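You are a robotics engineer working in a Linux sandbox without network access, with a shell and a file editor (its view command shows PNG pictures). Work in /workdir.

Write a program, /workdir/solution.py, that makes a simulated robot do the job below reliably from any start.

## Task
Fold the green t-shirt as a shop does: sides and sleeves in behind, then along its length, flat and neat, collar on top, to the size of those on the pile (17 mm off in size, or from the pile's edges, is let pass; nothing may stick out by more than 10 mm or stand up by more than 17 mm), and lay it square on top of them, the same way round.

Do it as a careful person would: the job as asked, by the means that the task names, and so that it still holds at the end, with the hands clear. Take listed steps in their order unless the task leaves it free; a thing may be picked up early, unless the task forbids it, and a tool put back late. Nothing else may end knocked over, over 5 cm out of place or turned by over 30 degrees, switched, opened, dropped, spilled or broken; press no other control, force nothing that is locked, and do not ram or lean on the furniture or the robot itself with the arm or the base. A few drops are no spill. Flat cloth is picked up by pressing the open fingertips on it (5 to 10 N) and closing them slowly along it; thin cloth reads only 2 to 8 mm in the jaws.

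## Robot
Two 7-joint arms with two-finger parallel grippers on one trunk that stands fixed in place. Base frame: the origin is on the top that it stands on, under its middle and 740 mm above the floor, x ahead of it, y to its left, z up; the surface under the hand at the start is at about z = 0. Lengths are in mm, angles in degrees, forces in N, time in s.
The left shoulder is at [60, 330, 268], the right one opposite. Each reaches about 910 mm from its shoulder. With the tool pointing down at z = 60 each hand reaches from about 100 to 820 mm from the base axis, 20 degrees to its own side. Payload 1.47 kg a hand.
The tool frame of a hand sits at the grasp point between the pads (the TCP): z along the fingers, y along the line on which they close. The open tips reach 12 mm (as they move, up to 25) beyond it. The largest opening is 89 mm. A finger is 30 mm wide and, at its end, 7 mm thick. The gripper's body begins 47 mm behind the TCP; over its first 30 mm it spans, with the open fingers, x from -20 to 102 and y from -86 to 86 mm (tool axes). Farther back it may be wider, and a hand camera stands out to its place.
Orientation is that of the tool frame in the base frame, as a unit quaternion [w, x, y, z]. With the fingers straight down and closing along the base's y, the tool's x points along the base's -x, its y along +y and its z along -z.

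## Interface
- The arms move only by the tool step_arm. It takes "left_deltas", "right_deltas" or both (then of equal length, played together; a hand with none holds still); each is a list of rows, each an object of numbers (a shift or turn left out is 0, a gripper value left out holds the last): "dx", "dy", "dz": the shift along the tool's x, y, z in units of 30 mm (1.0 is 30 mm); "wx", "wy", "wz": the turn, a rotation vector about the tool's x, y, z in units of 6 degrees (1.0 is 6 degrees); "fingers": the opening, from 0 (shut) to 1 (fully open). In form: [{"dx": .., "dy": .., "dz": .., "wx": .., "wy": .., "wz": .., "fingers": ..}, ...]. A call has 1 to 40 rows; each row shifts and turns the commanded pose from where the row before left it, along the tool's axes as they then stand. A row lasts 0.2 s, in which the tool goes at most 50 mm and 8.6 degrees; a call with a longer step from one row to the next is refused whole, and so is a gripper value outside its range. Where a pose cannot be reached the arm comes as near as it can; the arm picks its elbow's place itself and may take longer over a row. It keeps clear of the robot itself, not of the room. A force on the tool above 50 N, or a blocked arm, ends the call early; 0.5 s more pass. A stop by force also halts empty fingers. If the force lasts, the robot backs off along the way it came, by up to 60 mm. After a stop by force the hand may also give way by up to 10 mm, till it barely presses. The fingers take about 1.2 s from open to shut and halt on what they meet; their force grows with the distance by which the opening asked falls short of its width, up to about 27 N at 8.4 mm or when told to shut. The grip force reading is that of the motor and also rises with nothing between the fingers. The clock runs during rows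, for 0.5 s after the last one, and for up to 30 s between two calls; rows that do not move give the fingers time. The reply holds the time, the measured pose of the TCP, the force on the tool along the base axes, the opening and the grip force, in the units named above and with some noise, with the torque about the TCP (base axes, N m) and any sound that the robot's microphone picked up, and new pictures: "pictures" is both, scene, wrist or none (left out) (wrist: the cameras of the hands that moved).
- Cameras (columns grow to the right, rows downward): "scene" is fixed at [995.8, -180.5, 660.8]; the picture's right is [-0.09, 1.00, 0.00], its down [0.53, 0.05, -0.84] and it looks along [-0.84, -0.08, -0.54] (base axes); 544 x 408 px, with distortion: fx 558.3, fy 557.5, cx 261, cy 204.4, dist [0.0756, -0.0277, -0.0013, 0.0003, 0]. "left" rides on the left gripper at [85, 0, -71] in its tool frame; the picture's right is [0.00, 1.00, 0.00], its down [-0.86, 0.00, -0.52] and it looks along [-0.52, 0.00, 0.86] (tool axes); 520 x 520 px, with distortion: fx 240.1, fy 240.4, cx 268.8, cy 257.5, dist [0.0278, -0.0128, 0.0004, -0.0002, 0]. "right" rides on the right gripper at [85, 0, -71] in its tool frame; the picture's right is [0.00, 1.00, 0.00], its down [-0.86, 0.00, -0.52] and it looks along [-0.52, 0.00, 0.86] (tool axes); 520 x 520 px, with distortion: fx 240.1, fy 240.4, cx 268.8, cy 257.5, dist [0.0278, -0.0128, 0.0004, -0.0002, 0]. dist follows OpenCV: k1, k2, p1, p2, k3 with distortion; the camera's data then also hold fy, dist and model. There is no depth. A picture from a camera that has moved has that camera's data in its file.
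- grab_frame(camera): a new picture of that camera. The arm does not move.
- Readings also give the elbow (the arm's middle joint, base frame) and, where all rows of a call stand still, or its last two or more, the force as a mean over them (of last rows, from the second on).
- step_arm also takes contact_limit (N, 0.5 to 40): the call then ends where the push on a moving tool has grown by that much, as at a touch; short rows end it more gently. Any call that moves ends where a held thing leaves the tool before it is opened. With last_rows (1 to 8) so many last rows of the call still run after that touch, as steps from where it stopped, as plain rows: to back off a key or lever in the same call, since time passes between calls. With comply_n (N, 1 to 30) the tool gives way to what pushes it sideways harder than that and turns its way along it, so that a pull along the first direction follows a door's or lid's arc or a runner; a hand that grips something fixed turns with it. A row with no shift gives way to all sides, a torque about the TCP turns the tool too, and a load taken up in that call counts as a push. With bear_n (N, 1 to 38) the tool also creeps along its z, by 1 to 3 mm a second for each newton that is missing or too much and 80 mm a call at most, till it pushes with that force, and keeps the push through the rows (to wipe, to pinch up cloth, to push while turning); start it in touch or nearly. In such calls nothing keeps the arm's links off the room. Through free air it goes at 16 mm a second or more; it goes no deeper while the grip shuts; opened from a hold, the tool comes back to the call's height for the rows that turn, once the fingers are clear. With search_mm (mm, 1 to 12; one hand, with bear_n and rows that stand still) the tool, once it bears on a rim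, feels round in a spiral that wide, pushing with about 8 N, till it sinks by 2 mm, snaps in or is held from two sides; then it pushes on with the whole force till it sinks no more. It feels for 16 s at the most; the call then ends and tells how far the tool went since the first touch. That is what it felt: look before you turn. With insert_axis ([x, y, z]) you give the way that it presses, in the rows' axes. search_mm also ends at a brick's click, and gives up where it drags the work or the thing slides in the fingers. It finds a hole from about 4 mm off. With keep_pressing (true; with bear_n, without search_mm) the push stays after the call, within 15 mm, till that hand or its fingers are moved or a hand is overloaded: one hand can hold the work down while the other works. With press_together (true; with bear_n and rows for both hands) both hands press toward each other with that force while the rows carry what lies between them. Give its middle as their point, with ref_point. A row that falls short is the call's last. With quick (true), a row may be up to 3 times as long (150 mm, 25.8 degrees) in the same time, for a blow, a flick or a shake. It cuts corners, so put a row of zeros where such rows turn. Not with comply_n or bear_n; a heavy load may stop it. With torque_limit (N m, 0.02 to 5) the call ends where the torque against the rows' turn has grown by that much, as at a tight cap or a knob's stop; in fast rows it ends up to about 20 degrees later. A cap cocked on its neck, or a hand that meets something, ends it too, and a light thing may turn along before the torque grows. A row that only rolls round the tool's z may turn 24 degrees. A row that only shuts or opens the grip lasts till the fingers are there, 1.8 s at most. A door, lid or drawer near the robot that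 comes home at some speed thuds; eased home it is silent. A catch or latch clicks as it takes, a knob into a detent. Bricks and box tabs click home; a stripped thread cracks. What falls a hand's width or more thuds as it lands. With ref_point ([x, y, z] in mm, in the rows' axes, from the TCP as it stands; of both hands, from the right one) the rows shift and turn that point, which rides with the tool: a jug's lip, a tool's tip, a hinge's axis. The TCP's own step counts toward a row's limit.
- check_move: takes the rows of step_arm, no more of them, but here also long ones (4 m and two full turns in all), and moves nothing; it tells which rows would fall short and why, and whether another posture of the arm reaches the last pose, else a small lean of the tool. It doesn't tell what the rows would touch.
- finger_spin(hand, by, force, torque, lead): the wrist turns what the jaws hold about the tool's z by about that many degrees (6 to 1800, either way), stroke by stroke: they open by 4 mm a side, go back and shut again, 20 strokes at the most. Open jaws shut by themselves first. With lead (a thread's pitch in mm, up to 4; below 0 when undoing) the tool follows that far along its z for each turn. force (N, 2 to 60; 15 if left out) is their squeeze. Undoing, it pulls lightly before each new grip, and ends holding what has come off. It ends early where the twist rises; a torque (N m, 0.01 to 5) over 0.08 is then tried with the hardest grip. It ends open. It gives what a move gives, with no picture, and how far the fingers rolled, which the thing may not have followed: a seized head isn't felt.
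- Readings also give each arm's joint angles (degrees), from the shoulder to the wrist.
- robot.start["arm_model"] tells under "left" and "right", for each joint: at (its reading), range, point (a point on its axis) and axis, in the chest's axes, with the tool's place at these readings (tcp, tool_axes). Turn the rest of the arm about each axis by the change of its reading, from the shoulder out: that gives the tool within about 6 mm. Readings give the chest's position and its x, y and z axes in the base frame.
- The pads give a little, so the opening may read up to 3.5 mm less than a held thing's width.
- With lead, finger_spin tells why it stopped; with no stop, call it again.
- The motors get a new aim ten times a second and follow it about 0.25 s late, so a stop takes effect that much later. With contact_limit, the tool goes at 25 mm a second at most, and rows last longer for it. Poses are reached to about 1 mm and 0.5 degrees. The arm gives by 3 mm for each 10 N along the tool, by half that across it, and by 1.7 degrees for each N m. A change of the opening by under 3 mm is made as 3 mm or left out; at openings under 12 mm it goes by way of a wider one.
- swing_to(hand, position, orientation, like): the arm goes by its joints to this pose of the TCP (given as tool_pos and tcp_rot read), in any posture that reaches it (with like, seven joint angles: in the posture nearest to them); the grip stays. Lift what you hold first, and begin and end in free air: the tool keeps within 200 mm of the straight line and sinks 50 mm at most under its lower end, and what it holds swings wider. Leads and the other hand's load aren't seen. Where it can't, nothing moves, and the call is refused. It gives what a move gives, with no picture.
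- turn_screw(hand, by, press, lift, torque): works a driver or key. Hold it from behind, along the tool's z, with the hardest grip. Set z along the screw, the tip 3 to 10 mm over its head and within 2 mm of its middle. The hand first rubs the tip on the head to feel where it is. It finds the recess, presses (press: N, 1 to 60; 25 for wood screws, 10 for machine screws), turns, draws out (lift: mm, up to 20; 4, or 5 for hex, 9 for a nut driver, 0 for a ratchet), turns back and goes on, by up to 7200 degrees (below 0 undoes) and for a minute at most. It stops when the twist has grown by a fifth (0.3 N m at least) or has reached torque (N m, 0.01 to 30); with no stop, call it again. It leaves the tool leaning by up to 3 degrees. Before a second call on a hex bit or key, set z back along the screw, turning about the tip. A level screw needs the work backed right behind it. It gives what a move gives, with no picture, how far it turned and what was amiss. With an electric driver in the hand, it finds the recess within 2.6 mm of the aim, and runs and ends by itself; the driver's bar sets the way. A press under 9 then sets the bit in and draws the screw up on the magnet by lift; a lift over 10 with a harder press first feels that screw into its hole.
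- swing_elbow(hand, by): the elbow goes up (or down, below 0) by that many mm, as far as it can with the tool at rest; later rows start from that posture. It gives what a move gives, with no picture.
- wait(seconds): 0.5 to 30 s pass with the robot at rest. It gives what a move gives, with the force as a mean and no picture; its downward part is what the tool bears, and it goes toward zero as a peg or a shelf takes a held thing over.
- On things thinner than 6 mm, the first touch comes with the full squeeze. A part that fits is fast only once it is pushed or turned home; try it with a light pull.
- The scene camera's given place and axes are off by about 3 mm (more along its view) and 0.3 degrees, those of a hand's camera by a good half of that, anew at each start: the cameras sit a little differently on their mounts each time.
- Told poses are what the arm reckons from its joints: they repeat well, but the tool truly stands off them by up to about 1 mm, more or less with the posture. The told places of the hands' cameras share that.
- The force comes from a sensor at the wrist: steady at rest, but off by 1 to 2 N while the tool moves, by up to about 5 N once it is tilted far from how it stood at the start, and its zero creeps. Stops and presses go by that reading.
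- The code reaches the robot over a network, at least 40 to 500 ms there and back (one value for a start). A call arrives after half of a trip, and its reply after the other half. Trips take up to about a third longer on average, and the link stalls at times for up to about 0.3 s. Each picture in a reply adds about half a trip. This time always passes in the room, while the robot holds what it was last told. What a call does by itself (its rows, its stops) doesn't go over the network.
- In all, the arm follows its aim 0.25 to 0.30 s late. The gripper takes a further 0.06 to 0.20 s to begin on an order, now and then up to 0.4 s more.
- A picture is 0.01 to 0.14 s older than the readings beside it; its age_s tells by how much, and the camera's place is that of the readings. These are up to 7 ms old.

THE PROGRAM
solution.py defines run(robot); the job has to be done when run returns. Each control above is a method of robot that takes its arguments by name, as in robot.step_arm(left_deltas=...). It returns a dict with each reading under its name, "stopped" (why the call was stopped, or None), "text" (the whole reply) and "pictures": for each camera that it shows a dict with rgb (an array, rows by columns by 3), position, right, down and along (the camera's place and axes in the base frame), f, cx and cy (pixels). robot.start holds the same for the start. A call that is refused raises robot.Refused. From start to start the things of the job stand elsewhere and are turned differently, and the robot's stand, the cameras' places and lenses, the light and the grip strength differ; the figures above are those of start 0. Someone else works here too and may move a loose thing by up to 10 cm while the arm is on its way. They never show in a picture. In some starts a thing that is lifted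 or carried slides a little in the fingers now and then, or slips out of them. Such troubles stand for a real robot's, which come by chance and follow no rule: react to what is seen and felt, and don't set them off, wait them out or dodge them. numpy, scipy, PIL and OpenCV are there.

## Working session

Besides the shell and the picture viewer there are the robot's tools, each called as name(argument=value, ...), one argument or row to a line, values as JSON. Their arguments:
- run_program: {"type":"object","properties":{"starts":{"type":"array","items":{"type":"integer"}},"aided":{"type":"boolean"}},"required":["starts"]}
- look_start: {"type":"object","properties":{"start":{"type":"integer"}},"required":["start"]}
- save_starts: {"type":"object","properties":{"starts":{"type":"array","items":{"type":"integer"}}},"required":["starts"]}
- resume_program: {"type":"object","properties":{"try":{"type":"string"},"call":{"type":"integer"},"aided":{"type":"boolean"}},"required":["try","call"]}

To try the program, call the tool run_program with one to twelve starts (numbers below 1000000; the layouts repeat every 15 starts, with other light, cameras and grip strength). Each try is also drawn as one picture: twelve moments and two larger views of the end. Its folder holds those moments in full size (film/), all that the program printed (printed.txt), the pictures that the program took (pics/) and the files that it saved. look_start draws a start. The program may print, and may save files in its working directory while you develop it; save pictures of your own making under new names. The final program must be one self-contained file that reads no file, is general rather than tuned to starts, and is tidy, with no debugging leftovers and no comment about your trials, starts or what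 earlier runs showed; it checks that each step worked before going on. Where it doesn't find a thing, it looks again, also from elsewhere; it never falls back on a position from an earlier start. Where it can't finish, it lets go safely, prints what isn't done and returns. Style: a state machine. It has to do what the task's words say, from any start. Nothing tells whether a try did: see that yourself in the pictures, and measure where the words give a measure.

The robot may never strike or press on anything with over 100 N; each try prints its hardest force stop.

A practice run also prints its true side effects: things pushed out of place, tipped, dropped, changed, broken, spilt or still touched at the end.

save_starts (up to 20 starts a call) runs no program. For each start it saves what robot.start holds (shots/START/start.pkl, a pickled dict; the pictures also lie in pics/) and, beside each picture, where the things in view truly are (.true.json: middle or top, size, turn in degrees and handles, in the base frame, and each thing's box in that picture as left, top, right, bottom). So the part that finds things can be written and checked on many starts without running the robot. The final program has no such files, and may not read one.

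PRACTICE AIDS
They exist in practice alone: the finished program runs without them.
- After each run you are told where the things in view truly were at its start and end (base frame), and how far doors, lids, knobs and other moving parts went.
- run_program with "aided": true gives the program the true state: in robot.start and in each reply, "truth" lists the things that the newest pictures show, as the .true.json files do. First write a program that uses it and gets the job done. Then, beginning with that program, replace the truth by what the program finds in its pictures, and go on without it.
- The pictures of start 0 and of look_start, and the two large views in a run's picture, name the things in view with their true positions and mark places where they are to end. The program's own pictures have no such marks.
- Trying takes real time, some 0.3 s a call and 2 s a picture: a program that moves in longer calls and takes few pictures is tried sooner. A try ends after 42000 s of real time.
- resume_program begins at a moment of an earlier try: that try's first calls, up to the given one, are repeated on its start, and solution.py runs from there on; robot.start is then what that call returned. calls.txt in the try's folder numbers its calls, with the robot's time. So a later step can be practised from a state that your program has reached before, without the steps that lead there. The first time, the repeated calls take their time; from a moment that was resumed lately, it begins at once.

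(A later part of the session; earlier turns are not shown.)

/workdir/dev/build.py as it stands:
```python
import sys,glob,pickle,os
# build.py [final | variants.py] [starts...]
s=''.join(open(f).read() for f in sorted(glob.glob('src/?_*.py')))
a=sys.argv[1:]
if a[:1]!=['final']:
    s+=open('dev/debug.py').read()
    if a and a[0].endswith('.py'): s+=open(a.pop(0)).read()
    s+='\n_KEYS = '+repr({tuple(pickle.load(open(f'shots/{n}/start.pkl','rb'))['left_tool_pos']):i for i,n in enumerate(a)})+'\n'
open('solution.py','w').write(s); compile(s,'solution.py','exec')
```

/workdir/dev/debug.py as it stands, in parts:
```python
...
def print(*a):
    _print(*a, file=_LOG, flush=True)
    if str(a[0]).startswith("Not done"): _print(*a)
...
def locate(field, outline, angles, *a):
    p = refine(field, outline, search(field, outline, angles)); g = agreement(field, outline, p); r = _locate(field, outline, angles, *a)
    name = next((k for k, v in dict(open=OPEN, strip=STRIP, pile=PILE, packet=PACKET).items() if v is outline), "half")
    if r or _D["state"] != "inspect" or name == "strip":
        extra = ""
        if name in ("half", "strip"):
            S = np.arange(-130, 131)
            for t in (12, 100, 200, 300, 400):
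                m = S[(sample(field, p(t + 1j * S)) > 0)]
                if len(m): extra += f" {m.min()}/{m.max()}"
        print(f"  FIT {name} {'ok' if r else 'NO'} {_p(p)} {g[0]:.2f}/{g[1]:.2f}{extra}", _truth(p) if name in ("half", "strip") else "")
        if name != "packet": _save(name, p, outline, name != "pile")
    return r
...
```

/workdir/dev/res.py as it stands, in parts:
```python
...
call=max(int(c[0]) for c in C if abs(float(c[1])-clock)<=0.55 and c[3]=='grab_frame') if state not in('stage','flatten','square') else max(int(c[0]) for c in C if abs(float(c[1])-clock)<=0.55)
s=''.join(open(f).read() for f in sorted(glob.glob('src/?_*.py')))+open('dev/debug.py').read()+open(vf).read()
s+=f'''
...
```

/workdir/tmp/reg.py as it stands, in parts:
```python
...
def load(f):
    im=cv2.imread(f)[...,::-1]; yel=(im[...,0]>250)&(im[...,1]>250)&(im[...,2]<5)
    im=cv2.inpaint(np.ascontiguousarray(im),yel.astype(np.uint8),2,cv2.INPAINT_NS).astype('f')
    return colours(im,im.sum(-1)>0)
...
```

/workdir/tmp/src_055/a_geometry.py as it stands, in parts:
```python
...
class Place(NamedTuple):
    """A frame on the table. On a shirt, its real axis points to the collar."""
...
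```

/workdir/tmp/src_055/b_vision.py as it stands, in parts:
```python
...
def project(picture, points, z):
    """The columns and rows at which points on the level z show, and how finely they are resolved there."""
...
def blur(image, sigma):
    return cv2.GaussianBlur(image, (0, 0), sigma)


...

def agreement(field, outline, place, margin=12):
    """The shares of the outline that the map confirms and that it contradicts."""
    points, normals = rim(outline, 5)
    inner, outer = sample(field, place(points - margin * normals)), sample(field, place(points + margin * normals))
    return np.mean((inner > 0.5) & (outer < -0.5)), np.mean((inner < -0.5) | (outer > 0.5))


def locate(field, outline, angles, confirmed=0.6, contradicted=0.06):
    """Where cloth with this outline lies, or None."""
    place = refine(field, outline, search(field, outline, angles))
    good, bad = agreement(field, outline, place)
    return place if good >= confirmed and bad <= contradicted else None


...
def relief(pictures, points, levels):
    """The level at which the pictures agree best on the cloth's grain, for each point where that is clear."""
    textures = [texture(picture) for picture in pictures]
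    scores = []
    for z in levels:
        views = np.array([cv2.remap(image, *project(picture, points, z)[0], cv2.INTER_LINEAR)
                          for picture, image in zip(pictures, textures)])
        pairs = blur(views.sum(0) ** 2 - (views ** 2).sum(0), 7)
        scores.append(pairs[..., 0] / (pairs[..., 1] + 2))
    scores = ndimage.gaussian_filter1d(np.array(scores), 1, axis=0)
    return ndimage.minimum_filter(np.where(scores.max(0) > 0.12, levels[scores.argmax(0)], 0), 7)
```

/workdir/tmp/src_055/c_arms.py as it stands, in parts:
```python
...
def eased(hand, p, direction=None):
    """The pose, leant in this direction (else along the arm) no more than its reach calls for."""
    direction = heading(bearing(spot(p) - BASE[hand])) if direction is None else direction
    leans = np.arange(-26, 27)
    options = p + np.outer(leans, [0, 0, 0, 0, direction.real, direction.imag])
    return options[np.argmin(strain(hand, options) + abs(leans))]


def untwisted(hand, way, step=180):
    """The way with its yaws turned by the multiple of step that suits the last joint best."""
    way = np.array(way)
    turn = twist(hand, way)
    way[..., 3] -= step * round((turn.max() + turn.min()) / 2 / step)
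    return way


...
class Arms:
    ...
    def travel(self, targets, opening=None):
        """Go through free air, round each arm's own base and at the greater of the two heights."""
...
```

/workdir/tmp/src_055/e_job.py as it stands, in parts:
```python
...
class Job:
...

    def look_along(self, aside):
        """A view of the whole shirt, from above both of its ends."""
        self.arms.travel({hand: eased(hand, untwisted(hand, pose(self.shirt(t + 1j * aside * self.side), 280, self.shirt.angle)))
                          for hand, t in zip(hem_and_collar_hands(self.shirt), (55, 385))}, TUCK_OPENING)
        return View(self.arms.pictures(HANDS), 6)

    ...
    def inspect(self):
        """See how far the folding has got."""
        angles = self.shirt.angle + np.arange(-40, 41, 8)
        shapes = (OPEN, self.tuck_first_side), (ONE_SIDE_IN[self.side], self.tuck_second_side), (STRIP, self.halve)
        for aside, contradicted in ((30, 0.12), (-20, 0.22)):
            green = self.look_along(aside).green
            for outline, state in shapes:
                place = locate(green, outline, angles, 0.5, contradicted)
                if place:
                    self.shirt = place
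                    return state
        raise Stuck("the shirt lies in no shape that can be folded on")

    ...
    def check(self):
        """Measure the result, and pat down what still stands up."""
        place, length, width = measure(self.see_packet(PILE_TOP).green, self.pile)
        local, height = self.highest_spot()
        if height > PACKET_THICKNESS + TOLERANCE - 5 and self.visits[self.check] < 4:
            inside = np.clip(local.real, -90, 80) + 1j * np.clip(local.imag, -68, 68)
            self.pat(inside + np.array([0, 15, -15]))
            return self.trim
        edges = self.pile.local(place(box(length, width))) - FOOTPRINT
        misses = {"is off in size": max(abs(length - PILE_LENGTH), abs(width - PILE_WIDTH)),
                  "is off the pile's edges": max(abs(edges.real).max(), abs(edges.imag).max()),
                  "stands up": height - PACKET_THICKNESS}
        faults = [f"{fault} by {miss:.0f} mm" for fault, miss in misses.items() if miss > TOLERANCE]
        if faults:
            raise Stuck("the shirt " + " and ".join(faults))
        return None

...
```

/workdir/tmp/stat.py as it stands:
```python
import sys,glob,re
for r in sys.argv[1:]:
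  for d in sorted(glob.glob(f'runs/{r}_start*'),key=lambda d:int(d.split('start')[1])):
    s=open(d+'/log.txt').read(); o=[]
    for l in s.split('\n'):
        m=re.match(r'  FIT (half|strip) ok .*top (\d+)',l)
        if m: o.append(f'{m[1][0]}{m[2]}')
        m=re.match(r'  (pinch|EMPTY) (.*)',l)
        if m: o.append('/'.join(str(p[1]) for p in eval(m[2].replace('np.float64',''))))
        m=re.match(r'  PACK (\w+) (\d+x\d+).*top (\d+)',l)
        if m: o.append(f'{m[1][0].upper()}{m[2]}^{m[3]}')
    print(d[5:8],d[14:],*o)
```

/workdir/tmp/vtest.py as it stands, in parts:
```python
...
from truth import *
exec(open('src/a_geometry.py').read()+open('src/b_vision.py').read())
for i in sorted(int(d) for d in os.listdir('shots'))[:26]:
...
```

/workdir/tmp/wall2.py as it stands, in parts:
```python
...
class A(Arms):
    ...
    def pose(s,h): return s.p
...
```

View /workdir/tmp/a.png

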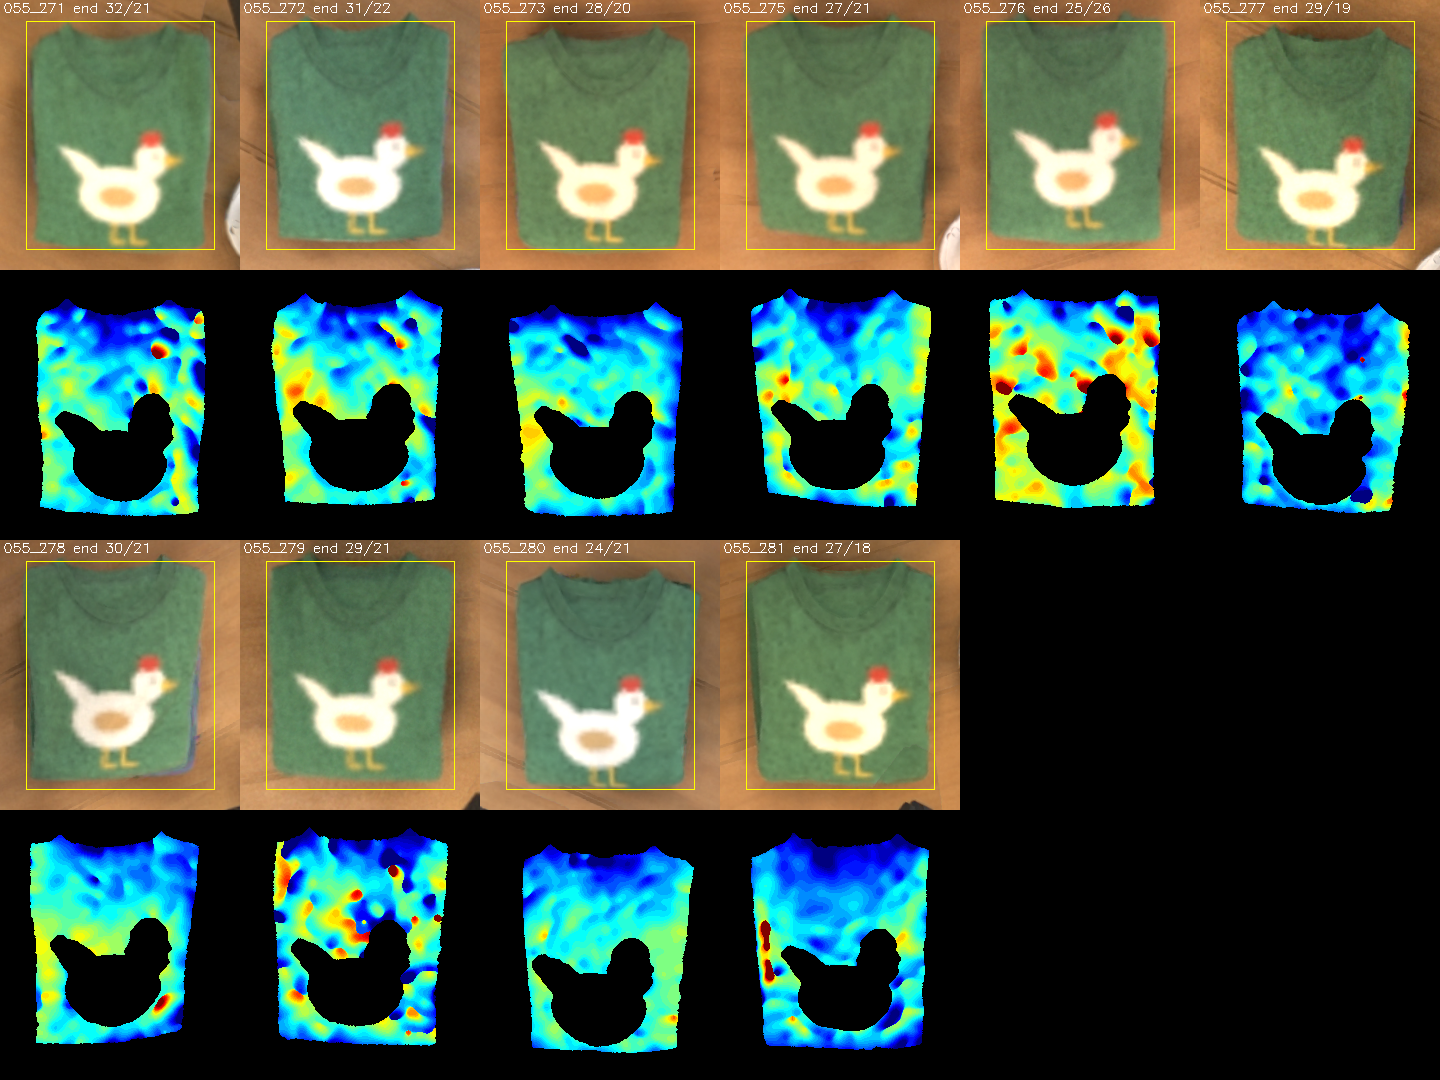

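```bash
cd /workdir && python3 - <<'E'
s=open('src/e_job.py').read()
s=s.replace('''    def look_along(self, aside):
        """A view of the whole shirt, from above both of its ends."""
        self.arms.travel({hand: eased(hand, untwisted(hand, pose(self.shirt(t + 1j * aside * self.side), 280, self.shirt.angle)))
''','''    def look_along(self, ahead):
        """A view of the whole shirt, from above both of its ends."""
        self.arms.travel({hand: eased(hand, untwisted(hand, pose(self.shirt(t + ahead + 30j * self.side), 280, self.shirt.angle)))
''')
s=s.replace('''        for aside, contradicted in ((30, 0.12), (-20, 0.22)):
            green = self.look_along(aside).green
            for outline, state in shapes:
                place = locate(green, outline, angles, 0.5, contradicted)
''','''        for ahead, margin in ((0, 12), (40, 32)):
            green = self.look_along(ahead).green
            for outline, state in shapes:
                place = locate(green, outline, angles, 0.5, 0.18, margin)
''')
s=s.replace('''"""See how far the folding has got."""''','''"""See how far the folding has got. The second look allows for pleats."""''')
open('src/e_job.py','w').write(s)
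s=open('src/b_vision.py').read()
s=s.replace('''def locate(field, outline, angles, confirmed=0.6, contradicted=0.06):''','''def locate(field, outline, angles, confirmed, contradicted, margin=12):''')
s=s.replace('''    good, bad = agreement(field, outline, place)''','''    good, bad = agreement(field, outline, place, margin)''')
s=s.replace('def agreement(field, outline, place, margin=12):','def agreement(field, outline, place, margin):')
open('src/b_vision.py','w').write(s)
s=open('dev/debug.py').read()
s=s.replace('g = agreement(field, outline, p); r =','g = agreement(field, outline, p, a[2] if len(a) > 2 else 12); r =')
open('dev/debug.py','w').write(s)
E
cat > tmp/rel.py <<'E'
import sys,glob,pickle
from multiprocessing import Pool
exec(''.join(open(f'src/{f}.py').read() for f in 'a_geometry b_vision'.split()))
cv2.setNumThreads(1)
def tex(picture,a,b):
    log = np.log(picture["rgb"].astype("f") + 4)
    grain = blur(log.mean(-1), a) - blur(log.mean(-1), b)
    plain = cv2.erode((blur(log, 1.5) @ [-1, 2, -1] > 0.3).astype("f"), np.ones((7, 7)))
    plain[0, 0] = 0
    return np.dstack([plain * grain / np.sqrt(blur(grain ** 2, 4) + 1e-5), plain])
OPT=[(0.8,2.2,7,.12,7),(0.8,2.2,7,.2,7),(1.1,2.6,7,.2,7),(0.8,2.2,10,.12,7),(1.1,2.6,10,.15,7),(0.8,2.2,7,.12,13),(1.0,2.2,9,.15,11)]
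def one(f):
    pics,pl,T=pickle.load(open(f,'rb'))
    if not T or len(pics)!=3: return None
    pts=Place(*pl)(np.arange(-125,126)[:,None]+1j*np.arange(-105,106)); levels=np.arange(0,60,1.5)+42
    pr=[[project(p,pts,z)[0] for p in pics] for z in levels]; out=[]
    for a,b,s,t,m in OPT:
        tx=[tex(p,a,b) for p in pics]; sc=[]
        for q in pr:
            v=np.array([cv2.remap(i,*x,cv2.INTER_LINEAR) for i,x in zip(tx,q)]); pa=blur(v.sum(0)**2-(v**2).sum(0),s); sc.append(pa[...,0]/(pa[...,1]+2))
        sc=ndimage.gaussian_filter1d(np.array(sc),1,axis=0)
        out.append(ndimage.minimum_filter(np.where(sc.max(0)>t,levels[sc.argmax(0)],0),m).max()-T[0])
    return [T[0]-42]+out
F=sorted(glob.glob('runs/04[6-9]_*/scan_end.pkl')+glob.glob('runs/05*/scan_end.pkl')+glob.glob('runs/0[45]*/scan_odd*.pkl'))
R=np.array([r for r in Pool(4).map(one,F) if r]); print(len(R))
hi=R[:,0]>=31
for k,o in enumerate(OPT): e=R[:,k+1]; print(o,e.mean().round(1),e.std().round(1),np.percentile(e,[0,10,90,100]).round(1),'hi',hi.sum(),e[hi].mean().round(1))
E
time python3 tmp/rel.py; python3 dev/build.py; grep -n "" runs/055_start274/calls.txt | sed -n 40,56p; cat dev/res.py
```

```text
54
(0.8, 2.2, 7, 0.12, 7) 3.4 4.4 [-4.  -1.5 11.9 14.5] hi 9 -0.9
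(0.8, 2.2, 7, 0.2, 7) 1.7 3.9 [-4.  -1.8  7.  13. ] hi 9 -1.9
(1.1, 2.6, 7, 0.2, 7) 3.5 4.6 [-3.  -1.3 11.  19.5] hi 9 -0.2
(0.8, 2.2, 10, 0.12, 7) 1.0 3.3 [-5.5 -2.3  5.2 10. ] hi 9 -2.4
(1.1, 2.6, 10, 0.15, 7) 1.2 3.5 [-5.5 -3.   6.3 10.5] hi 9 -2.6
(0.8, 2.2, 7, 0.12, 13) 0.2 3.5 [-7.  -3.4  5.2  9. ] hi 9 -3.6
(1.0, 2.2, 9, 0.15, 11) 0.4 3.3 [-5.5 -3.4  5.2  9. ] hi 9 -3.1
40:40 69.0 s step_arm
41:41 70.0 s swing_elbow
42:42 70.9 s swing_elbow
43:43 71.0 s grab_frame
44:44 71.2 s grab_frame
45:45 73.6 s step_arm
46:46 74.6 s swing_elbow
47:47 75.5 s swing_elbow
48:48 75.6 s grab_frame
49:49 75.8 s grab_frame
"""res.py TRY STATE variantfile ['dict(...)']: build a solution that resumes TRY just before STATE; prints the call number"""
import sys,re,glob
tr,state,vf=sys.argv[1:4]; extra=sys.argv[4] if len(sys.argv)>4 else '{}'
L=open(f'runs/{tr}/log.txt').read().split('\n'); F={}
for l in L:
    m=re.match(r'\[(\d+)\|\d+\] (\w+)',l)
    if m and m[2]==(state if state!='END' else 'withdraw'): clock=float(m[1]); break
    m=re.match(r'  FIT (\w+) ok \((-?\d+),(-?\d+)\)@([-\d.]+)',l)
    if m: F[m[1]]=F['last' if m[1]!='pile' else 'pile']=(complex(int(m[2]),int(m[3])),float(m[4]))
F.setdefault('open',F['last'])
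C=[l.split() for l in open(f'runs/{tr}/calls.txt') if l[0].isdigit()]
call=max(int(c[0]) for c in C if abs(float(c[1])-clock)<=0.55 and c[3]=='grab_frame') if state not in('stage','flatten','square') else max(int(c[0]) for c in C if abs(float(c[1])-clock)<=0.55)
s=''.join(open(f).read() for f in sorted(glob.glob('src/?_*.py')))+open('dev/debug.py').read()+open(vf).read()
s+=f'''
_KEYS = {{}}
VARIANTS = [{extra}]
_F = {{k: Place(*v) for k, v in {F!r}.items()}}
_init = Job.__init__
def _resumed(self, robot):
    robot.start.setdefault("pictures", {{}})
    _init(self, robot); self.pile, self.shirt = _F["pile"], _F["last"]
    self.side = far_side(_F["open"]); self.room = Room(_F["open"], self.pile)
    self.hand = "left" if self.pile.origin.imag > -100 else "right"
    if "{state}" == "stage": self.shirt = self.shirt.moved(181)
    if "{state}" in ("flatten", "square"): self.shirt = self.pile
    _D["folded"] = "{state}" in ("lay", "square", "pat", "END")
    self.find_shirt = getattr(self, dict(lay="stage", flatten="square", END="finish").get("{state}", "{state}"))
Job.__init__ = _resumed
'''
open('solution.py','w').write(s); compile(s,'s','exec'); print('call',call)
real	0m34.412s
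user	1m3.938s
sys	0m1.924s
```

```bash
cd /workdir && sed -i 's/(views \*\* 2).sum(0), 7)/(views ** 2).sum(0), 10)/' src/b_vision.py && sed -i 's/PACKET_THICKNESS + TOLERANCE - 5 and/PACKET_THICKNESS + TOLERANCE - 6 and/' src/e_job.py && cat dev/v0.py; python3 dev/res.py 055_start274 tuck_second_side dev/v0.py && sed -i 's/dict(lay="stage", /dict(tuck_second_side="inspect", lay="stage", /' solution.py && tail -4 solution.py
```

```text
call 31
    if "tuck_second_side" in ("flatten", "square"): self.shirt = self.pile
    _D["folded"] = "tuck_second_side" in ("lay", "square", "pat", "END")
    self.find_shirt = getattr(self, dict(tuck_second_side="inspect", lay="stage", flatten="square", END="finish").get("tuck_second_side", "tuck_second_side"))
Job.__init__ = _resumed
```

resume_program(
  try="055_start274",
  call=44,
  aided=true,
)

```text
start 274: the program ran to its end; ended at 303 s after 153 calls; force stops 0; side effects: none; picture: runs/056_start274/film.png
truly, at the start (base frame, mm): green t-shirt middle [271.0, -152.0, 2.0], its own corners (two of the hem, then the upper outer ends) [[193.0, 122.0, 2.0], [-14.0, -138.0, 2.0], [203.0, -421.0, 3.0], [517.0, -26.0, 3.0]], the middle of its top edge [429.0, -279.0, 2.0], 100% lying open
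truly, at the end (base frame, mm): green t-shirt middle [702.0, -424.0, 55.0], its own corners (two of the hem, then the upper outer ends) [[677.0, -554.0, 43.0], [628.0, -469.0, 47.0], [710.0, -480.0, 62.0], [619.0, -434.0, 46.0]], the middle of its top edge [641.0, -514.0, 43.0], 27% lying open; folded blue t-shirt middle [690.0, -433.0, 31.0], turned 149.0 degrees; folded yellow t-shirt middle [680.0, -443.0, 10.0], turned 147.0 degrees
```

```bash
cd /workdir; d=$(ls -d runs/* | tail -1); cut -c1-200 $d/log.txt; python3 -c "
import cv2,numpy as np,glob,sys
F=[f for f in sorted(glob.glob('$d/seq_*.png')) if 'pile' not in f][:10]
I=[cv2.imread(f) for f in F]; I+=[I[0]*0]*(10-len(I))
cv2.imwrite('tmp/a.png',np.vstack([np.hstack(I[:5]),np.hstack(I[5:])]))"
```

```text
{}
[71|348] inspect
  FIT strip NO (168,-78)@330.5 0.44/0.53 -80/76 -101/125 -122/112 -130/96 -112/82  own (15,70)(-12,-76)(313,-228)(332,-63) neck (436,-8) top 21
  FIT half ok (200,-28)@321.5 0.93/0.04 -130/77 -130/80 -130/83 -130/83 -130/83  own (9,12)(6,-136)(351,-236)(344,-69) neck (437,1) top 21
[78|354] tuck_second_side
  still 0.71/0.06 10
  pinch [(3.3, 4.8, 46, 37), (3.2, 4.0, 39, -37)]
[100|529] inspect
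  FIT strip ok (205,-36)@321.5 0.91/0.06 -78/85 -82/82 -86/82 -83/84 -81/85  own (2,16)(15,-22)(335,47)(339,-77) neck (429,8) top 28
[104|533] halve
  still 0.65/0.01 1
  pinch [(9.5, 7.6, 76, 94), (3.8, 4.4, -33, 29)]
  WALL halve (88, [-18, -33, -2])
[142|782] stage
  FIT pile ok (687,-432)@240.9 0.94/0.01 
  FIT packet ok (357,-140)@326.0 0.94/0.02 
  PACK folded 227x190 [175, 186, 188, 184, 185]   own (6,13)(-4,-31)(31,43)(40,-63) neck (101,6) top 44
  FIT packet ok (553,-666)@243.0 0.95/0.03 
  PACK staged 224x180 [160, 174, 174, 175, 178] off (2,-3)@2.1  own (7,13)(-5,-23)(33,43)(39,-58) neck (104,5) top 41
  WALL stage (108, [9, -20, 28])
[178|990] lay
  still 0.52/0.06 2
  pinch [(6.6, 6.4, 0, -2)]
  DRIFT -13.5 (256,-12)
[202|1173] square
  FIT packet ok (681,-430)@235.5 0.84/0.09 
  PACK laid 220x192 [168, 173, 179, 189, 190] off (-1,-3)@-5.3  own (113,47)(62,-35)(33,36)(36,-63) neck (94,-7) top 38 blue (0,2)@-1
  OVER laid [ -8  -8 -10 -10] [10 10  6  2]
[215|1231] square
  FIT packet ok (684,-430)@236.7 0.85/0.06 
  PACK drawn 221x194 [170, 173, 180, 188, 194] off (-2,-2)@-4.1  own (113,51)(62,-35)(32,42)(36,-60) neck (96,-1) top 36
  OVER drawn [-4 -4 -8 -8] [10  8  4 -2]
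[218|1234] flatten
[278|1717] trim
  FIT packet ok (690,-427)@237.7 0.93/0.04 
  PACK patted 228x195 [168, 176, 179, 190, 194] off (-6,-2)@-3.1  own (112,51)(61,-35)(31,43)(35,-59) neck (95,-0) top 31
  OVER patted [-4 -2 -6 -6] [ 8  8  4 -4]
[295|1769] check
  FIT packet ok (690,-427)@238.2 0.92/0.05 
  PACK end 229x190 [167, 176, 177, 185, 187] off (-5,0)@-2.7  own (112,51)(62,-34)(31,43)(35,-59) neck (95,-0) top 31
  OVER end [-2 -2 -4 -6] [ 0  2  0 -4]
  HIGH 31.5 (5,53) true 31.0
```

View /workdir/tmp/a.png

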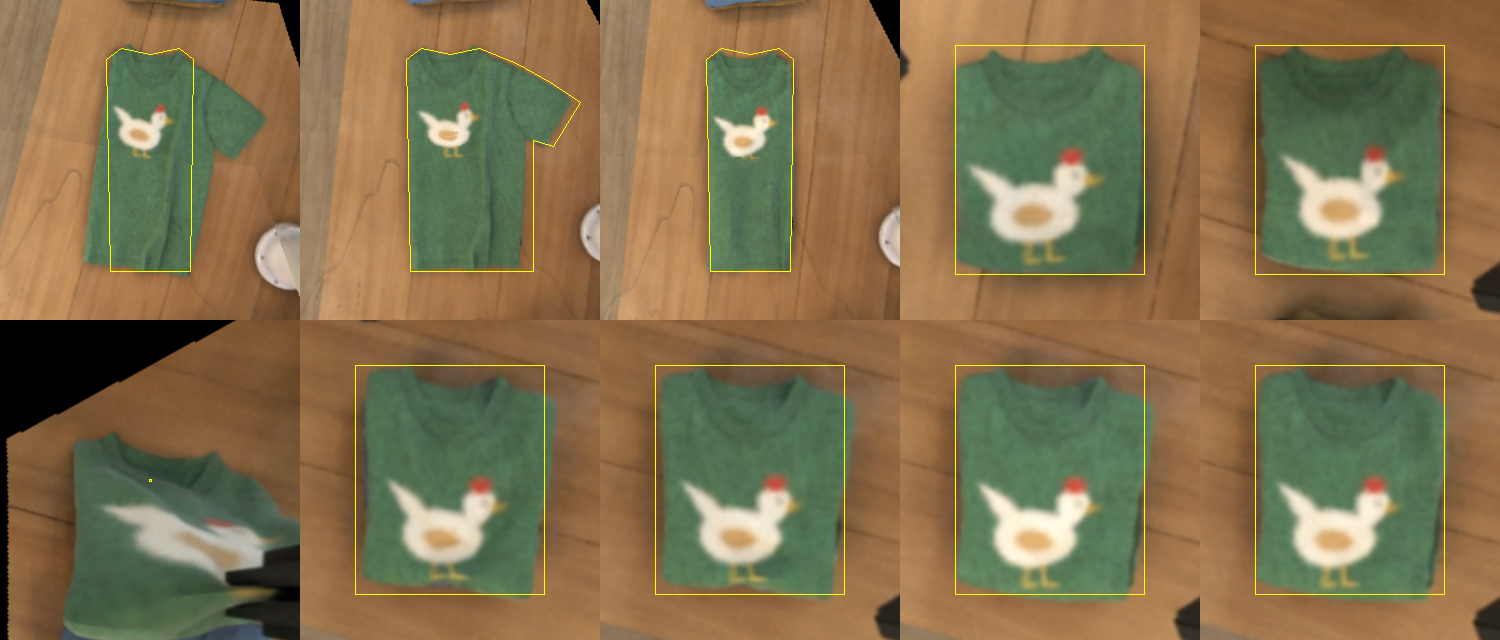

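```bash
cd /workdir && python3 dev/build.py && echo built
```

```text
built
```

run_program(
  starts=[285,288,289,282,300,304,292,283,293,284,297,303],
  aided=true,
)

```text
start 285: the program ran to its end; ended at 261 s after 164 calls; force stops 0; side effects: none; picture: runs/057_start285/film.png
truly, at the start (base frame, mm): green t-shirt middle [301.0, -170.0, 2.0], its own corners (two of the hem, then the upper outer ends) [[220.0, 103.0, 2.0], [16.0, -160.0, 2.0], [238.0, -440.0, 3.0], [546.0, -40.0, 3.0]], the middle of its top edge [462.0, -294.0, 2.0], 100% lying open; folded blue t-shirt middle [634.0, -519.0, 31.0], turned 125.0 degrees; folded yellow t-shirt middle [618.0, -514.0, 10.0], turned 123.0 degrees
truly, at the end (base frame, mm): green t-shirt middle [638.0, -515.0, 53.0], its own corners (two of the hem, then the upper outer ends) [[562.0, -594.0, 50.0], [560.0, -566.0, 53.0], [654.0, -596.0, 57.0], [567.0, -492.0, 51.0]], the middle of its top edge [549.0, -576.0, 52.0], 26% lying open; folded blue t-shirt middle [635.0, -519.0, 31.0], turned 125.0 degrees; folded yellow t-shirt middle [618.0, -514.0, 10.0], turned 123.0 degrees

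start 288: the program ran to its end; ended at 241 s after 158 calls; force stops 0; side effects: none; picture: runs/057_start288/film.png
truly, at the start (base frame, mm): green t-shirt middle [285.0, -150.0, 2.0], its own corners (two of the hem, then the upper outer ends) [[227.0, 130.0, 2.0], [2.0, -115.0, 2.0], [198.0, -413.0, 3.0], [540.0, -42.0, 3.0]], the middle of its top edge [434.0, -287.0, 2.0], 100% lying open; folded blue t-shirt middle [612.0, -398.0, 31.0], turned 129.0 degrees; folded yellow t-shirt middle [595.0, -395.0, 10.0], turned 126.0 degrees
truly, at the end (base frame, mm): green t-shirt middle [622.0, -396.0, 53.0], its own corners (two of the hem, then the upper outer ends) [[566.0, -479.0, 51.0], [541.0, -452.0, 51.0], [637.0, -478.0, 55.0], [547.0, -380.0, 51.0]], the middle of its top edge [532.0, -459.0, 49.0], 26% lying open; folded blue t-shirt middle [614.0, -398.0, 31.0], turned 129.0 degrees; folded yellow t-shirt middle [596.0, -395.0, 10.0], turned 126.0 degrees

start 289: the program ran to its end; ended at 281 s after 169 calls; force stops 0; side effects: none; picture: runs/057_start289/film.png
truly, at the start (base frame, mm): green t-shirt middle [271.0, -152.0, 2.0], its own corners (two of the hem, then the upper outer ends) [[193.0, 122.0, 2.0], [-14.0, -138.0, 2.0], [203.0, -421.0, 3.0], [517.0, -26.0, 3.0]], the middle of its top edge [429.0, -279.0, 2.0], 100% lying open; folded blue t-shirt middle [689.0, -433.0, 31.0], turned 150.0 degrees; folded yellow t-shirt middle [680.0, -443.0, 10.0], turned 147.0 degrees
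truly, at the end (base frame, mm): green t-shirt middle [691.0, -426.0, 53.0], its own corners (two of the hem, then the upper outer ends) [[655.0, -526.0, 48.0], [633.0, -500.0, 52.0], [728.0, -494.0, 55.0], [611.0, -449.0, 51.0]], the middle of its top edge [635.0, -517.0, 48.0], 26% lying open; folded blue t-shirt middle [690.0, -433.0, 31.0], turned 149.0 degrees; folded yellow t-shirt middle [680.0, -443.0, 10.0], turned 147.0 degrees

start 282: the program ran to its end; ended at 241 s after 151 calls; force stops 0; side effects: none; picture: runs/057_start282/film.png
truly, at the start (base frame, mm): green t-shirt middle [282.0, -143.0, 2.0], its own corners (two of the hem, then the upper outer ends) [[223.0, 136.0, 2.0], [-1.0, -110.0, 2.0], [197.0, -406.0, 3.0], [536.0, -33.0, 3.0]], the middle of its top edge [432.0, -279.0, 2.0], 100% lying open; folded blue t-shirt middle [579.0, -417.0, 31.0], turned 122.0 degrees; folded yellow t-shirt middle [565.0, -414.0, 10.0], turned 119.0 degrees
truly, at the end (base frame, mm): green t-shirt middle [590.0, -413.0, 52.0], its own corners (two of the hem, then the upper outer ends) [[508.0, -484.0, 51.0], [509.0, -468.0, 53.0], [600.0, -494.0, 52.0], [523.0, -386.0, 51.0]], the middle of its top edge [496.0, -469.0, 54.0], 26% lying open; folded blue t-shirt middle [580.0, -417.0, 31.0], turned 122.0 degrees; folded yellow t-shirt middle [565.0, -414.0, 10.0], turned 119.0 degrees

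start 300: the program ran to its end; ended at 330 s after 218 calls; force stops 0; side effects: none; picture: runs/057_start300/film.png
truly, at the start (base frame, mm): green t-shirt middle [301.0, -170.0, 2.0], its own corners (two of the hem, then the upper outer ends) [[220.0, 103.0, 2.0], [16.0, -160.0, 2.0], [238.0, -440.0, 3.0], [546.0, -40.0, 3.0]], the middle of its top edge [462.0, -294.0, 2.0], 100% lying open; folded blue t-shirt middle [634.0, -519.0, 31.0], turned 125.0 degrees; folded yellow t-shirt middle [618.0, -515.0, 10.0], turned 123.0 degrees
truly, at the end (base frame, mm): green t-shirt middle [640.0, -518.0, 54.0], its own corners (two of the hem, then the upper outer ends) [[592.0, -643.0, 34.0], [571.0, -556.0, 45.0], [598.0, -561.0, 60.0], [554.0, -512.0, 47.0]], the middle of its top edge [546.0, -567.0, 43.0], 27% lying open; folded blue t-shirt middle [633.0, -516.0, 31.0], turned 123.0 degrees; folded yellow t-shirt middle [618.0, -514.0, 10.0], turned 122.0 degrees

start 304: the program ran to its end; ended at 340 s after 175 calls; force stops 0; side effects: none; picture: runs/057_start304/film.png
truly, at the start (base frame, mm): green t-shirt middle [271.0, -152.0, 2.0], its own corners (two of the hem, then the upper outer ends) [[193.0, 122.0, 2.0], [-14.0, -138.0, 2.0], [203.0, -421.0, 3.0], [517.0, -26.0, 3.0]], the middle of its top edge [429.0, -279.0, 2.0], 100% lying open; folded blue t-shirt middle [689.0, -433.0, 31.0], turned 150.0 degrees; folded yellow t-shirt middle [680.0, -443.0, 10.0], turned 147.0 degrees
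truly, at the end (base frame, mm): green t-shirt middle [697.0, -448.0, 54.0], its own corners (two of the hem, then the upper outer ends) [[718.0, -593.0, 27.0], [637.0, -519.0, 45.0], [703.0, -509.0, 59.0], [620.0, -495.0, 47.0]], the middle of its top edge [627.0, -522.0, 47.0], 26% lying open; folded blue t-shirt middle [690.0, -433.0, 31.0], turned 149.0 degrees; folded yellow t-shirt middle [680.0, -443.0, 10.0], turned 147.0 degrees
Not done: the shirt isn't folded and square on the pile. Stopped at 'trim': a hand can't get to where it is needed

start 292: the program ran to its end; ended at 338 s after 194 calls; force stops 0; side effects: none; picture: runs/057_start292/film.png
truly, at the start (base frame, mm): green t-shirt middle [270.0, 61.0, 2.0], its own corners (two of the hem, then the upper outer ends) [[62.0, -133.0, 2.0], [388.0, -199.0, 2.0], [540.0, 124.0, 3.0], [45.0, 223.0, 3.0]], the middle of its top edge [310.0, 260.0, 2.0], 100% lying open; folded blue t-shirt middle [162.0, 551.0, 31.0], turned -65.0 degrees; folded yellow t-shirt middle [174.0, 547.0, 10.0], turned -67.0 degrees
truly, at the end (base frame, mm): green t-shirt middle [148.0, 544.0, 52.0], its own corners (two of the hem, then the upper outer ends) [[213.0, 625.0, 53.0], [240.0, 578.0, 48.0], [176.0, 619.0, 54.0], [207.0, 501.0, 57.0]], the middle of its top edge [252.0, 588.0, 44.0], 28% lying open; folded blue t-shirt middle [158.0, 554.0, 31.0], turned -63.0 degrees; folded yellow t-shirt middle [171.0, 548.0, 10.0], turned -66.0 degrees

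start 283: the program ran to its end; ended at 270 s after 174 calls; force stops 0; side effects: none; picture: runs/057_start283/film.png
truly, at the start (base frame, mm): green t-shirt middle [233.0, 21.0, 2.0], its own corners (two of the hem, then the upper outer ends) [[34.0, -184.0, 2.0], [364.0, -232.0, 2.0], [499.0, 98.0, 3.0], [0.0, 171.0, 3.0]], the middle of its top edge [263.0, 222.0, 2.0], 100% lying open; folded blue t-shirt middle [246.0, 481.0, 31.0], turned -92.0 degrees; folded yellow t-shirt middle [256.0, 470.0, 10.0], turned -95.0 degrees
truly, at the end (base frame, mm): green t-shirt middle [237.0, 481.0, 52.0], its own corners (two of the hem, then the upper outer ends) [[341.0, 522.0, 56.0], [335.0, 473.0, 51.0], [290.0, 540.0, 52.0], [257.0, 413.0, 55.0]], the middle of its top edge [348.0, 476.0, 48.0], 28% lying open; folded blue t-shirt middle [247.0, 482.0, 31.0], turned -93.0 degrees; folded yellow t-shirt middle [256.0, 470.0, 10.0], turned -95.0 degrees

start 293: the program ran to its end; ended at 294 s after 169 calls; force stops 0; side effects: none; picture: runs/057_start293/film.png
truly, at the start (base frame, mm): green t-shirt middle [315.0, -214.0, 2.0], its own corners (two of the hem, then the upper outer ends) [[152.0, -449.0, 2.0], [485.0, -444.0, 3.0], [565.0, -96.0, 2.0], [61.0, -104.0, 3.0]], the middle of its top edge [312.0, -12.0, 2.0], 100% lying open; folded blue t-shirt middle [220.0, 115.0, 32.0], turned -119.0 degrees; folded yellow t-shirt middle [223.0, 108.0, 11.0], turned -122.0 degrees
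truly, at the end (base frame, mm): green t-shirt middle [210.0, 120.0, 52.0], its own corners (two of the hem, then the upper outer ends) [[321.0, 103.0, 50.0], [307.0, 67.0, 52.0], [274.0, 160.0, 51.0], [205.0, 59.0, 55.0]], the middle of its top edge [301.0, 66.0, 56.0], 27% lying open; folded blue t-shirt middle [221.0, 115.0, 31.0], turned -119.0 degrees; folded yellow t-shirt middle [223.0, 108.0, 10.0], turned -122.0 degrees

start 284: the program ran to its end; ended at 305 s after 195 calls; force stops 0; side effects: none; picture: runs/057_start284/film.png
truly, at the start (base frame, mm): green t-shirt middle [310.0, 92.0, 2.0], its own corners (two of the hem, then the upper outer ends) [[195.0, -169.0, 2.0], [520.0, -100.0, 2.0], [533.0, 256.0, 3.0], [39.0, 152.0, 3.0]], the middle of its top edge [268.0, 290.0, 2.0], 100% lying open; folded blue t-shirt middle [116.0, 560.0, 31.0], turned -100.0 degrees; folded yellow t-shirt middle [124.0, 546.0, 10.0], turned -103.0 degrees
truly, at the end (base frame, mm): green t-shirt middle [115.0, 558.0, 52.0], its own corners (two of the hem, then the upper outer ends) [[215.0, 575.0, 55.0], [207.0, 527.0, 50.0], [176.0, 616.0, 53.0], [146.0, 493.0, 55.0]], the middle of its top edge [224.0, 534.0, 43.0], 27% lying open; folded blue t-shirt middle [116.0, 561.0, 31.0], turned -100.0 degrees; folded yellow t-shirt middle [124.0, 546.0, 10.0], turned -103.0 degrees

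start 297: the program ran to its end; ended at 255 s after 154 calls; force stops 0; side effects: none; picture: runs/057_start297/film.png
truly, at the start (base frame, mm): green t-shirt middle [282.0, -143.0, 2.0], its own corners (two of the hem, then the upper outer ends) [[223.0, 136.0, 2.0], [-1.0, -110.0, 2.0], [197.0, -406.0, 3.0], [536.0, -33.0, 3.0]], the middle of its top edge [432.0, -279.0, 2.0], 100% lying open; folded blue t-shirt middle [579.0, -417.0, 31.0], turned 122.0 degrees; folded yellow t-shirt middle [565.0, -414.0, 10.0], turned 119.0 degrees
truly, at the end (base frame, mm): green t-shirt middle [589.0, -407.0, 53.0], its own corners (two of the hem, then the upper outer ends) [[513.0, -490.0, 47.0], [505.0, -456.0, 52.0], [595.0, -485.0, 55.0], [519.0, -371.0, 50.0]], the middle of its top edge [495.0, -462.0, 52.0], 26% lying open; folded blue t-shirt middle [580.0, -417.0, 31.0], turned 122.0 degrees; folded yellow t-shirt middle [565.0, -414.0, 10.0], turned 119.0 degrees

start 303: the program ran to its end; ended at 235 s after 157 calls; force stops 0; side effects: none; picture: runs/057_start303/film.png
truly, at the start (base frame, mm): green t-shirt middle [285.0, -150.0, 2.0], its own corners (two of the hem, then the upper outer ends) [[227.0, 130.0, 2.0], [2.0, -115.0, 2.0], [198.0, -413.0, 3.0], [540.0, -42.0, 3.0]], the middle of its top edge [434.0, -287.0, 2.0], 100% lying open; folded blue t-shirt middle [612.0, -398.0, 31.0], turned 129.0 degrees; folded yellow t-shirt middle [595.0, -395.0, 10.0], turned 126.0 degrees
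truly, at the end (base frame, mm): green t-shirt middle [624.0, -392.0, 53.0], its own corners (two of the hem, then the upper outer ends) [[558.0, -468.0, 56.0], [543.0, -452.0, 55.0], [637.0, -466.0, 55.0], [544.0, -380.0, 52.0]], the middle of its top edge [532.0, -453.0, 55.0], 26% lying open; folded blue t-shirt middle [614.0, -398.0, 31.0], turned 129.0 degrees; folded yellow t-shirt middle [596.0, -395.0, 10.0], turned 126.0 degrees
```

```bash
cd /workdir; python3 tmp/stat.py 057; python3 tmp/ext.py 057; grep -H -E "WALL|STOP|SHORT|CRASH|MOVED| NO " runs/057_*/log.txt | cut -c1-150; python3 tmp/hm.py end 057 >/dev/null
```

```text
057 282 4.5/4.5 h19 3.8/4.5 s24 4.9/7.3 F224x178^38 S230x176^36 7.3 L228x182^34 P229x184^27 E230x184^27
057 283 4.9/4.1 h22 4.9/5.1 s24 6.5/7.6 F225x184^43 S233x180^42 6.8 L229x192^32 P229x194^27 E229x194^27
057 284 4.4/4.4 h19 3.7/4.8 s23 7.0/6.3 F229x182^39 S236x178^37 6.7 L233x182^34 P233x188^27 E235x188^27
057 285 4.4/5.2 h19 4.0/4.8 s25 6.0/6.8 F226x172^41 S225x170^38 6.4 L223x178^35 D225x181^34 P225x182^29 E225x181^29
057 288 4.8/4.5 h19 4.0/4.8 s24 6.5/6.5 F228x180^39 S229x180^34 7.5 L223x186^33 P225x186^27 E225x185^27
057 289 4.8/4.5 h19 3.5/5.2 s25 4.5/6.0 F223x182^36 S228x182^36 7.2 L223x189^33 D225x190^32 P226x190^27 E225x190^27
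057 292 4.1/3.6 h18 4.1/4.4 s26 7.7/6.0 F226x188^39 S233x187^37 7.1 L230x198^30 P230x202^26 E229x194^28
057 293 4.0/4.0 h18 5.3/4.7 s22 7.1/4.7 F219x184^36 S227x182^33 7.1 L230x187^31 P230x190^26 E230x190^26
057 297 4.0/4.3 h19 4.3/4.7 s25 4.7/6.5 F223x173^42 S226x172^39 7.8 L224x180^32 P226x182^28 E226x183^28
057 300 4.1/4.3 h19 4.1/4.1 s34 6.0/4.1 F233x185^47 S228x182^45 6.4 L224x213^45 P227x212^36 E227x211^37 P226x208^35 E227x209^35 P223x206^33 E223x206^33
057 303 3.5/4.9 h19 4.9/4.9 s24 7.3/6.5 F227x179^40 S229x178^38 6.8 L230x183^31 P227x185^27 E227x185^27
057 304 4.0/4.3 h19 3.2/4.3 s35 6.5/5.0 F226x196^51 S228x191^48 5.0 S228x193^48 7.2 L213x226^51 P228x218^40
057_start282 drift   4.5  fold  -0 collar  -2 right   8 left   0 | mid fold   1 mid collar   4 rect angle 0.0
057_start283 drift  -0.0  fold   2 collar   2 right  -2 left   2 | mid fold  -1 mid collar   0 rect angle -1.6
057_start284 drift  -9.0  fold   6 collar  10 right  -2 left  -6 | mid fold   0 mid collar  -4 rect angle -1.1
057_start285 drift -10.5  fold   6 collar   2 right   6 left  -2 | mid fold   0 mid collar   2 rect angle -1.6
057_start288 drift  -4.5  fold   0 collar  -0 right   8 left   4 | mid fold   2 mid collar   6 rect angle 3.2
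057_start289 drift -19.5  fold   2 collar  -4 right  -0 left  -2 | mid fold  -0 mid collar  -1 rect angle -0.6
057_start292 drift -19.5  fold  -6 collar  -6 right   2 left   6 | mid fold  -0 mid collar   4 rect angle -0.5
057_start293 drift -25.5  fold  -2 collar  -4 right   2 left   0 | mid fold  -3 mid collar   2 rect angle 0.0
057_start297 drift  -6.0  fold  -4 collar  -8 right   0 left  -8 | mid fold  -1 mid collar  -4 rect angle -0.5
057_start300 drift -27.0  fold   4 collar  -4 right  -4 left  10 | mid fold  -6 mid collar   3 rect angle 0.0
057_start303 drift -15.0  fold  -2 collar  -4 right  -0 left  -6 | mid fold   0 mid collar  -4 rect angle 0.0
11 mean [-12.    0.6  -1.6   1.6  -0.   -0.7   0.8  -0.3] sd [9.8 3.4 4.9 3.9 5.2 2.1 3.1 1.2]
fold [0.15 1.03] 1.6
collar [0.01 0.9 ] 3.1
x [0.   0.64] 3.4
runs/057_start282/log.txt:  WALL inspect (112, [-6, -23, 19])
runs/057_start282/log.txt:  WALL halve (110, [-27, -33, 5])
runs/057_start283/log.txt:  FIT pile NO (245,476)@-2.3 0.34/0.00 
runs/057_start284/log.txt:  FIT pile NO (115,563)@350.7 0.34/0.00 
runs/057_start285/log.txt:  WALL inspect (122, [-3, -18, 14])
runs/057_start285/log.txt:  WALL halve (88, [-18, -33, -1])
runs/057_start285/log.txt:  WALL stage (107, [22, -18, 19])
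runs/057_start288/log.txt:  WALL inspect (126, [-14, -22, 24])
runs/057_start288/log.txt:  WALL halve (92, [-20, -33, 0])
runs/057_start288/log.txt:  WALL stage (59, [-1, -26, -32])
runs/057_start288/log.txt:  WALL lay (76, [-9, -24, -26])
runs/057_start289/log.txt:  WALL inspect (112, [-11, -26, 23])
runs/057_start289/log.txt:  WALL tuck_first_side (113, [-11, -26, 23])
runs/057_start289/log.txt:  WALL halve (127, [-34, -34, 10])
runs/057_start289/log.txt:  WALL stage (117, [9, -18, 16])
runs/057_start292/log.txt:  FIT pile NO (112,-491)@293.1 0.06/0.22 
runs/057_start293/log.txt:  FIT pile NO (223,125)@328.7 0.28/0.08 
runs/057_start297/log.txt:  WALL find_pile (100, [-22, -32, 2])
runs/057_start297/log.txt:  WALL inspect (100, [4, -22, 11])
runs/057_start297/log.txt:  WALL halve (76, [-14, -34, -5])
runs/057_start297/log.txt:  WALL stage (112, [-33, -33, -4])
runs/057_start300/log.txt:  WALL inspect (120, [1, -17, 10])
runs/057_start300/log.txt:  WALL halve (77, [-14, -34, -4])
runs/057_start300/log.txt:  WALL stage (98, [33, -19, 12])
runs/057_start303/log.txt:  WALL inspect (117, [-12, -24, 23])
runs/057_start303/log.txt:  WALL halve (111, [-27, -33, 5])
runs/057_start303/log.txt:  WALL stage (84, [-12, -24, -24])
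runs/057_start304/log.txt:  WALL inspect (113, [-10, -25, 23])
runs/057_start304/log.txt:  WALL halve (121, [-32, -33, 8])
runs/057_start304/log.txt:  WALL stage (129, [-2, -17, 24])
runs/057_start304/log.txt:  SHORT step_arm right hand out of reach, approached as far as the arm can: row 2 (row 2: the arm is stretched; short by 19.
runs/057_start304/log.txt:  SHORT step_arm right hand out of reach, approached as far as the arm can: row 1 (row 1: the arm is stretched; short by 19.
runs/057_start304/log.txt:  SHORT step_arm right hand out of reach, approached as far as the arm can: row 1 (row 1: the arm is stretched; short by 18.
runs/057_start304/log.txt:  SHORT step_arm right hand out of reach, approached as far as the arm can: row 1 (row 1: the arm is stretched; short by 18.
runs/057_start304/log.txt:  SHORT step_arm right hand out of reach, approached as far as the arm can: row 1 (row 1: the arm is stretched; short by 12.
```

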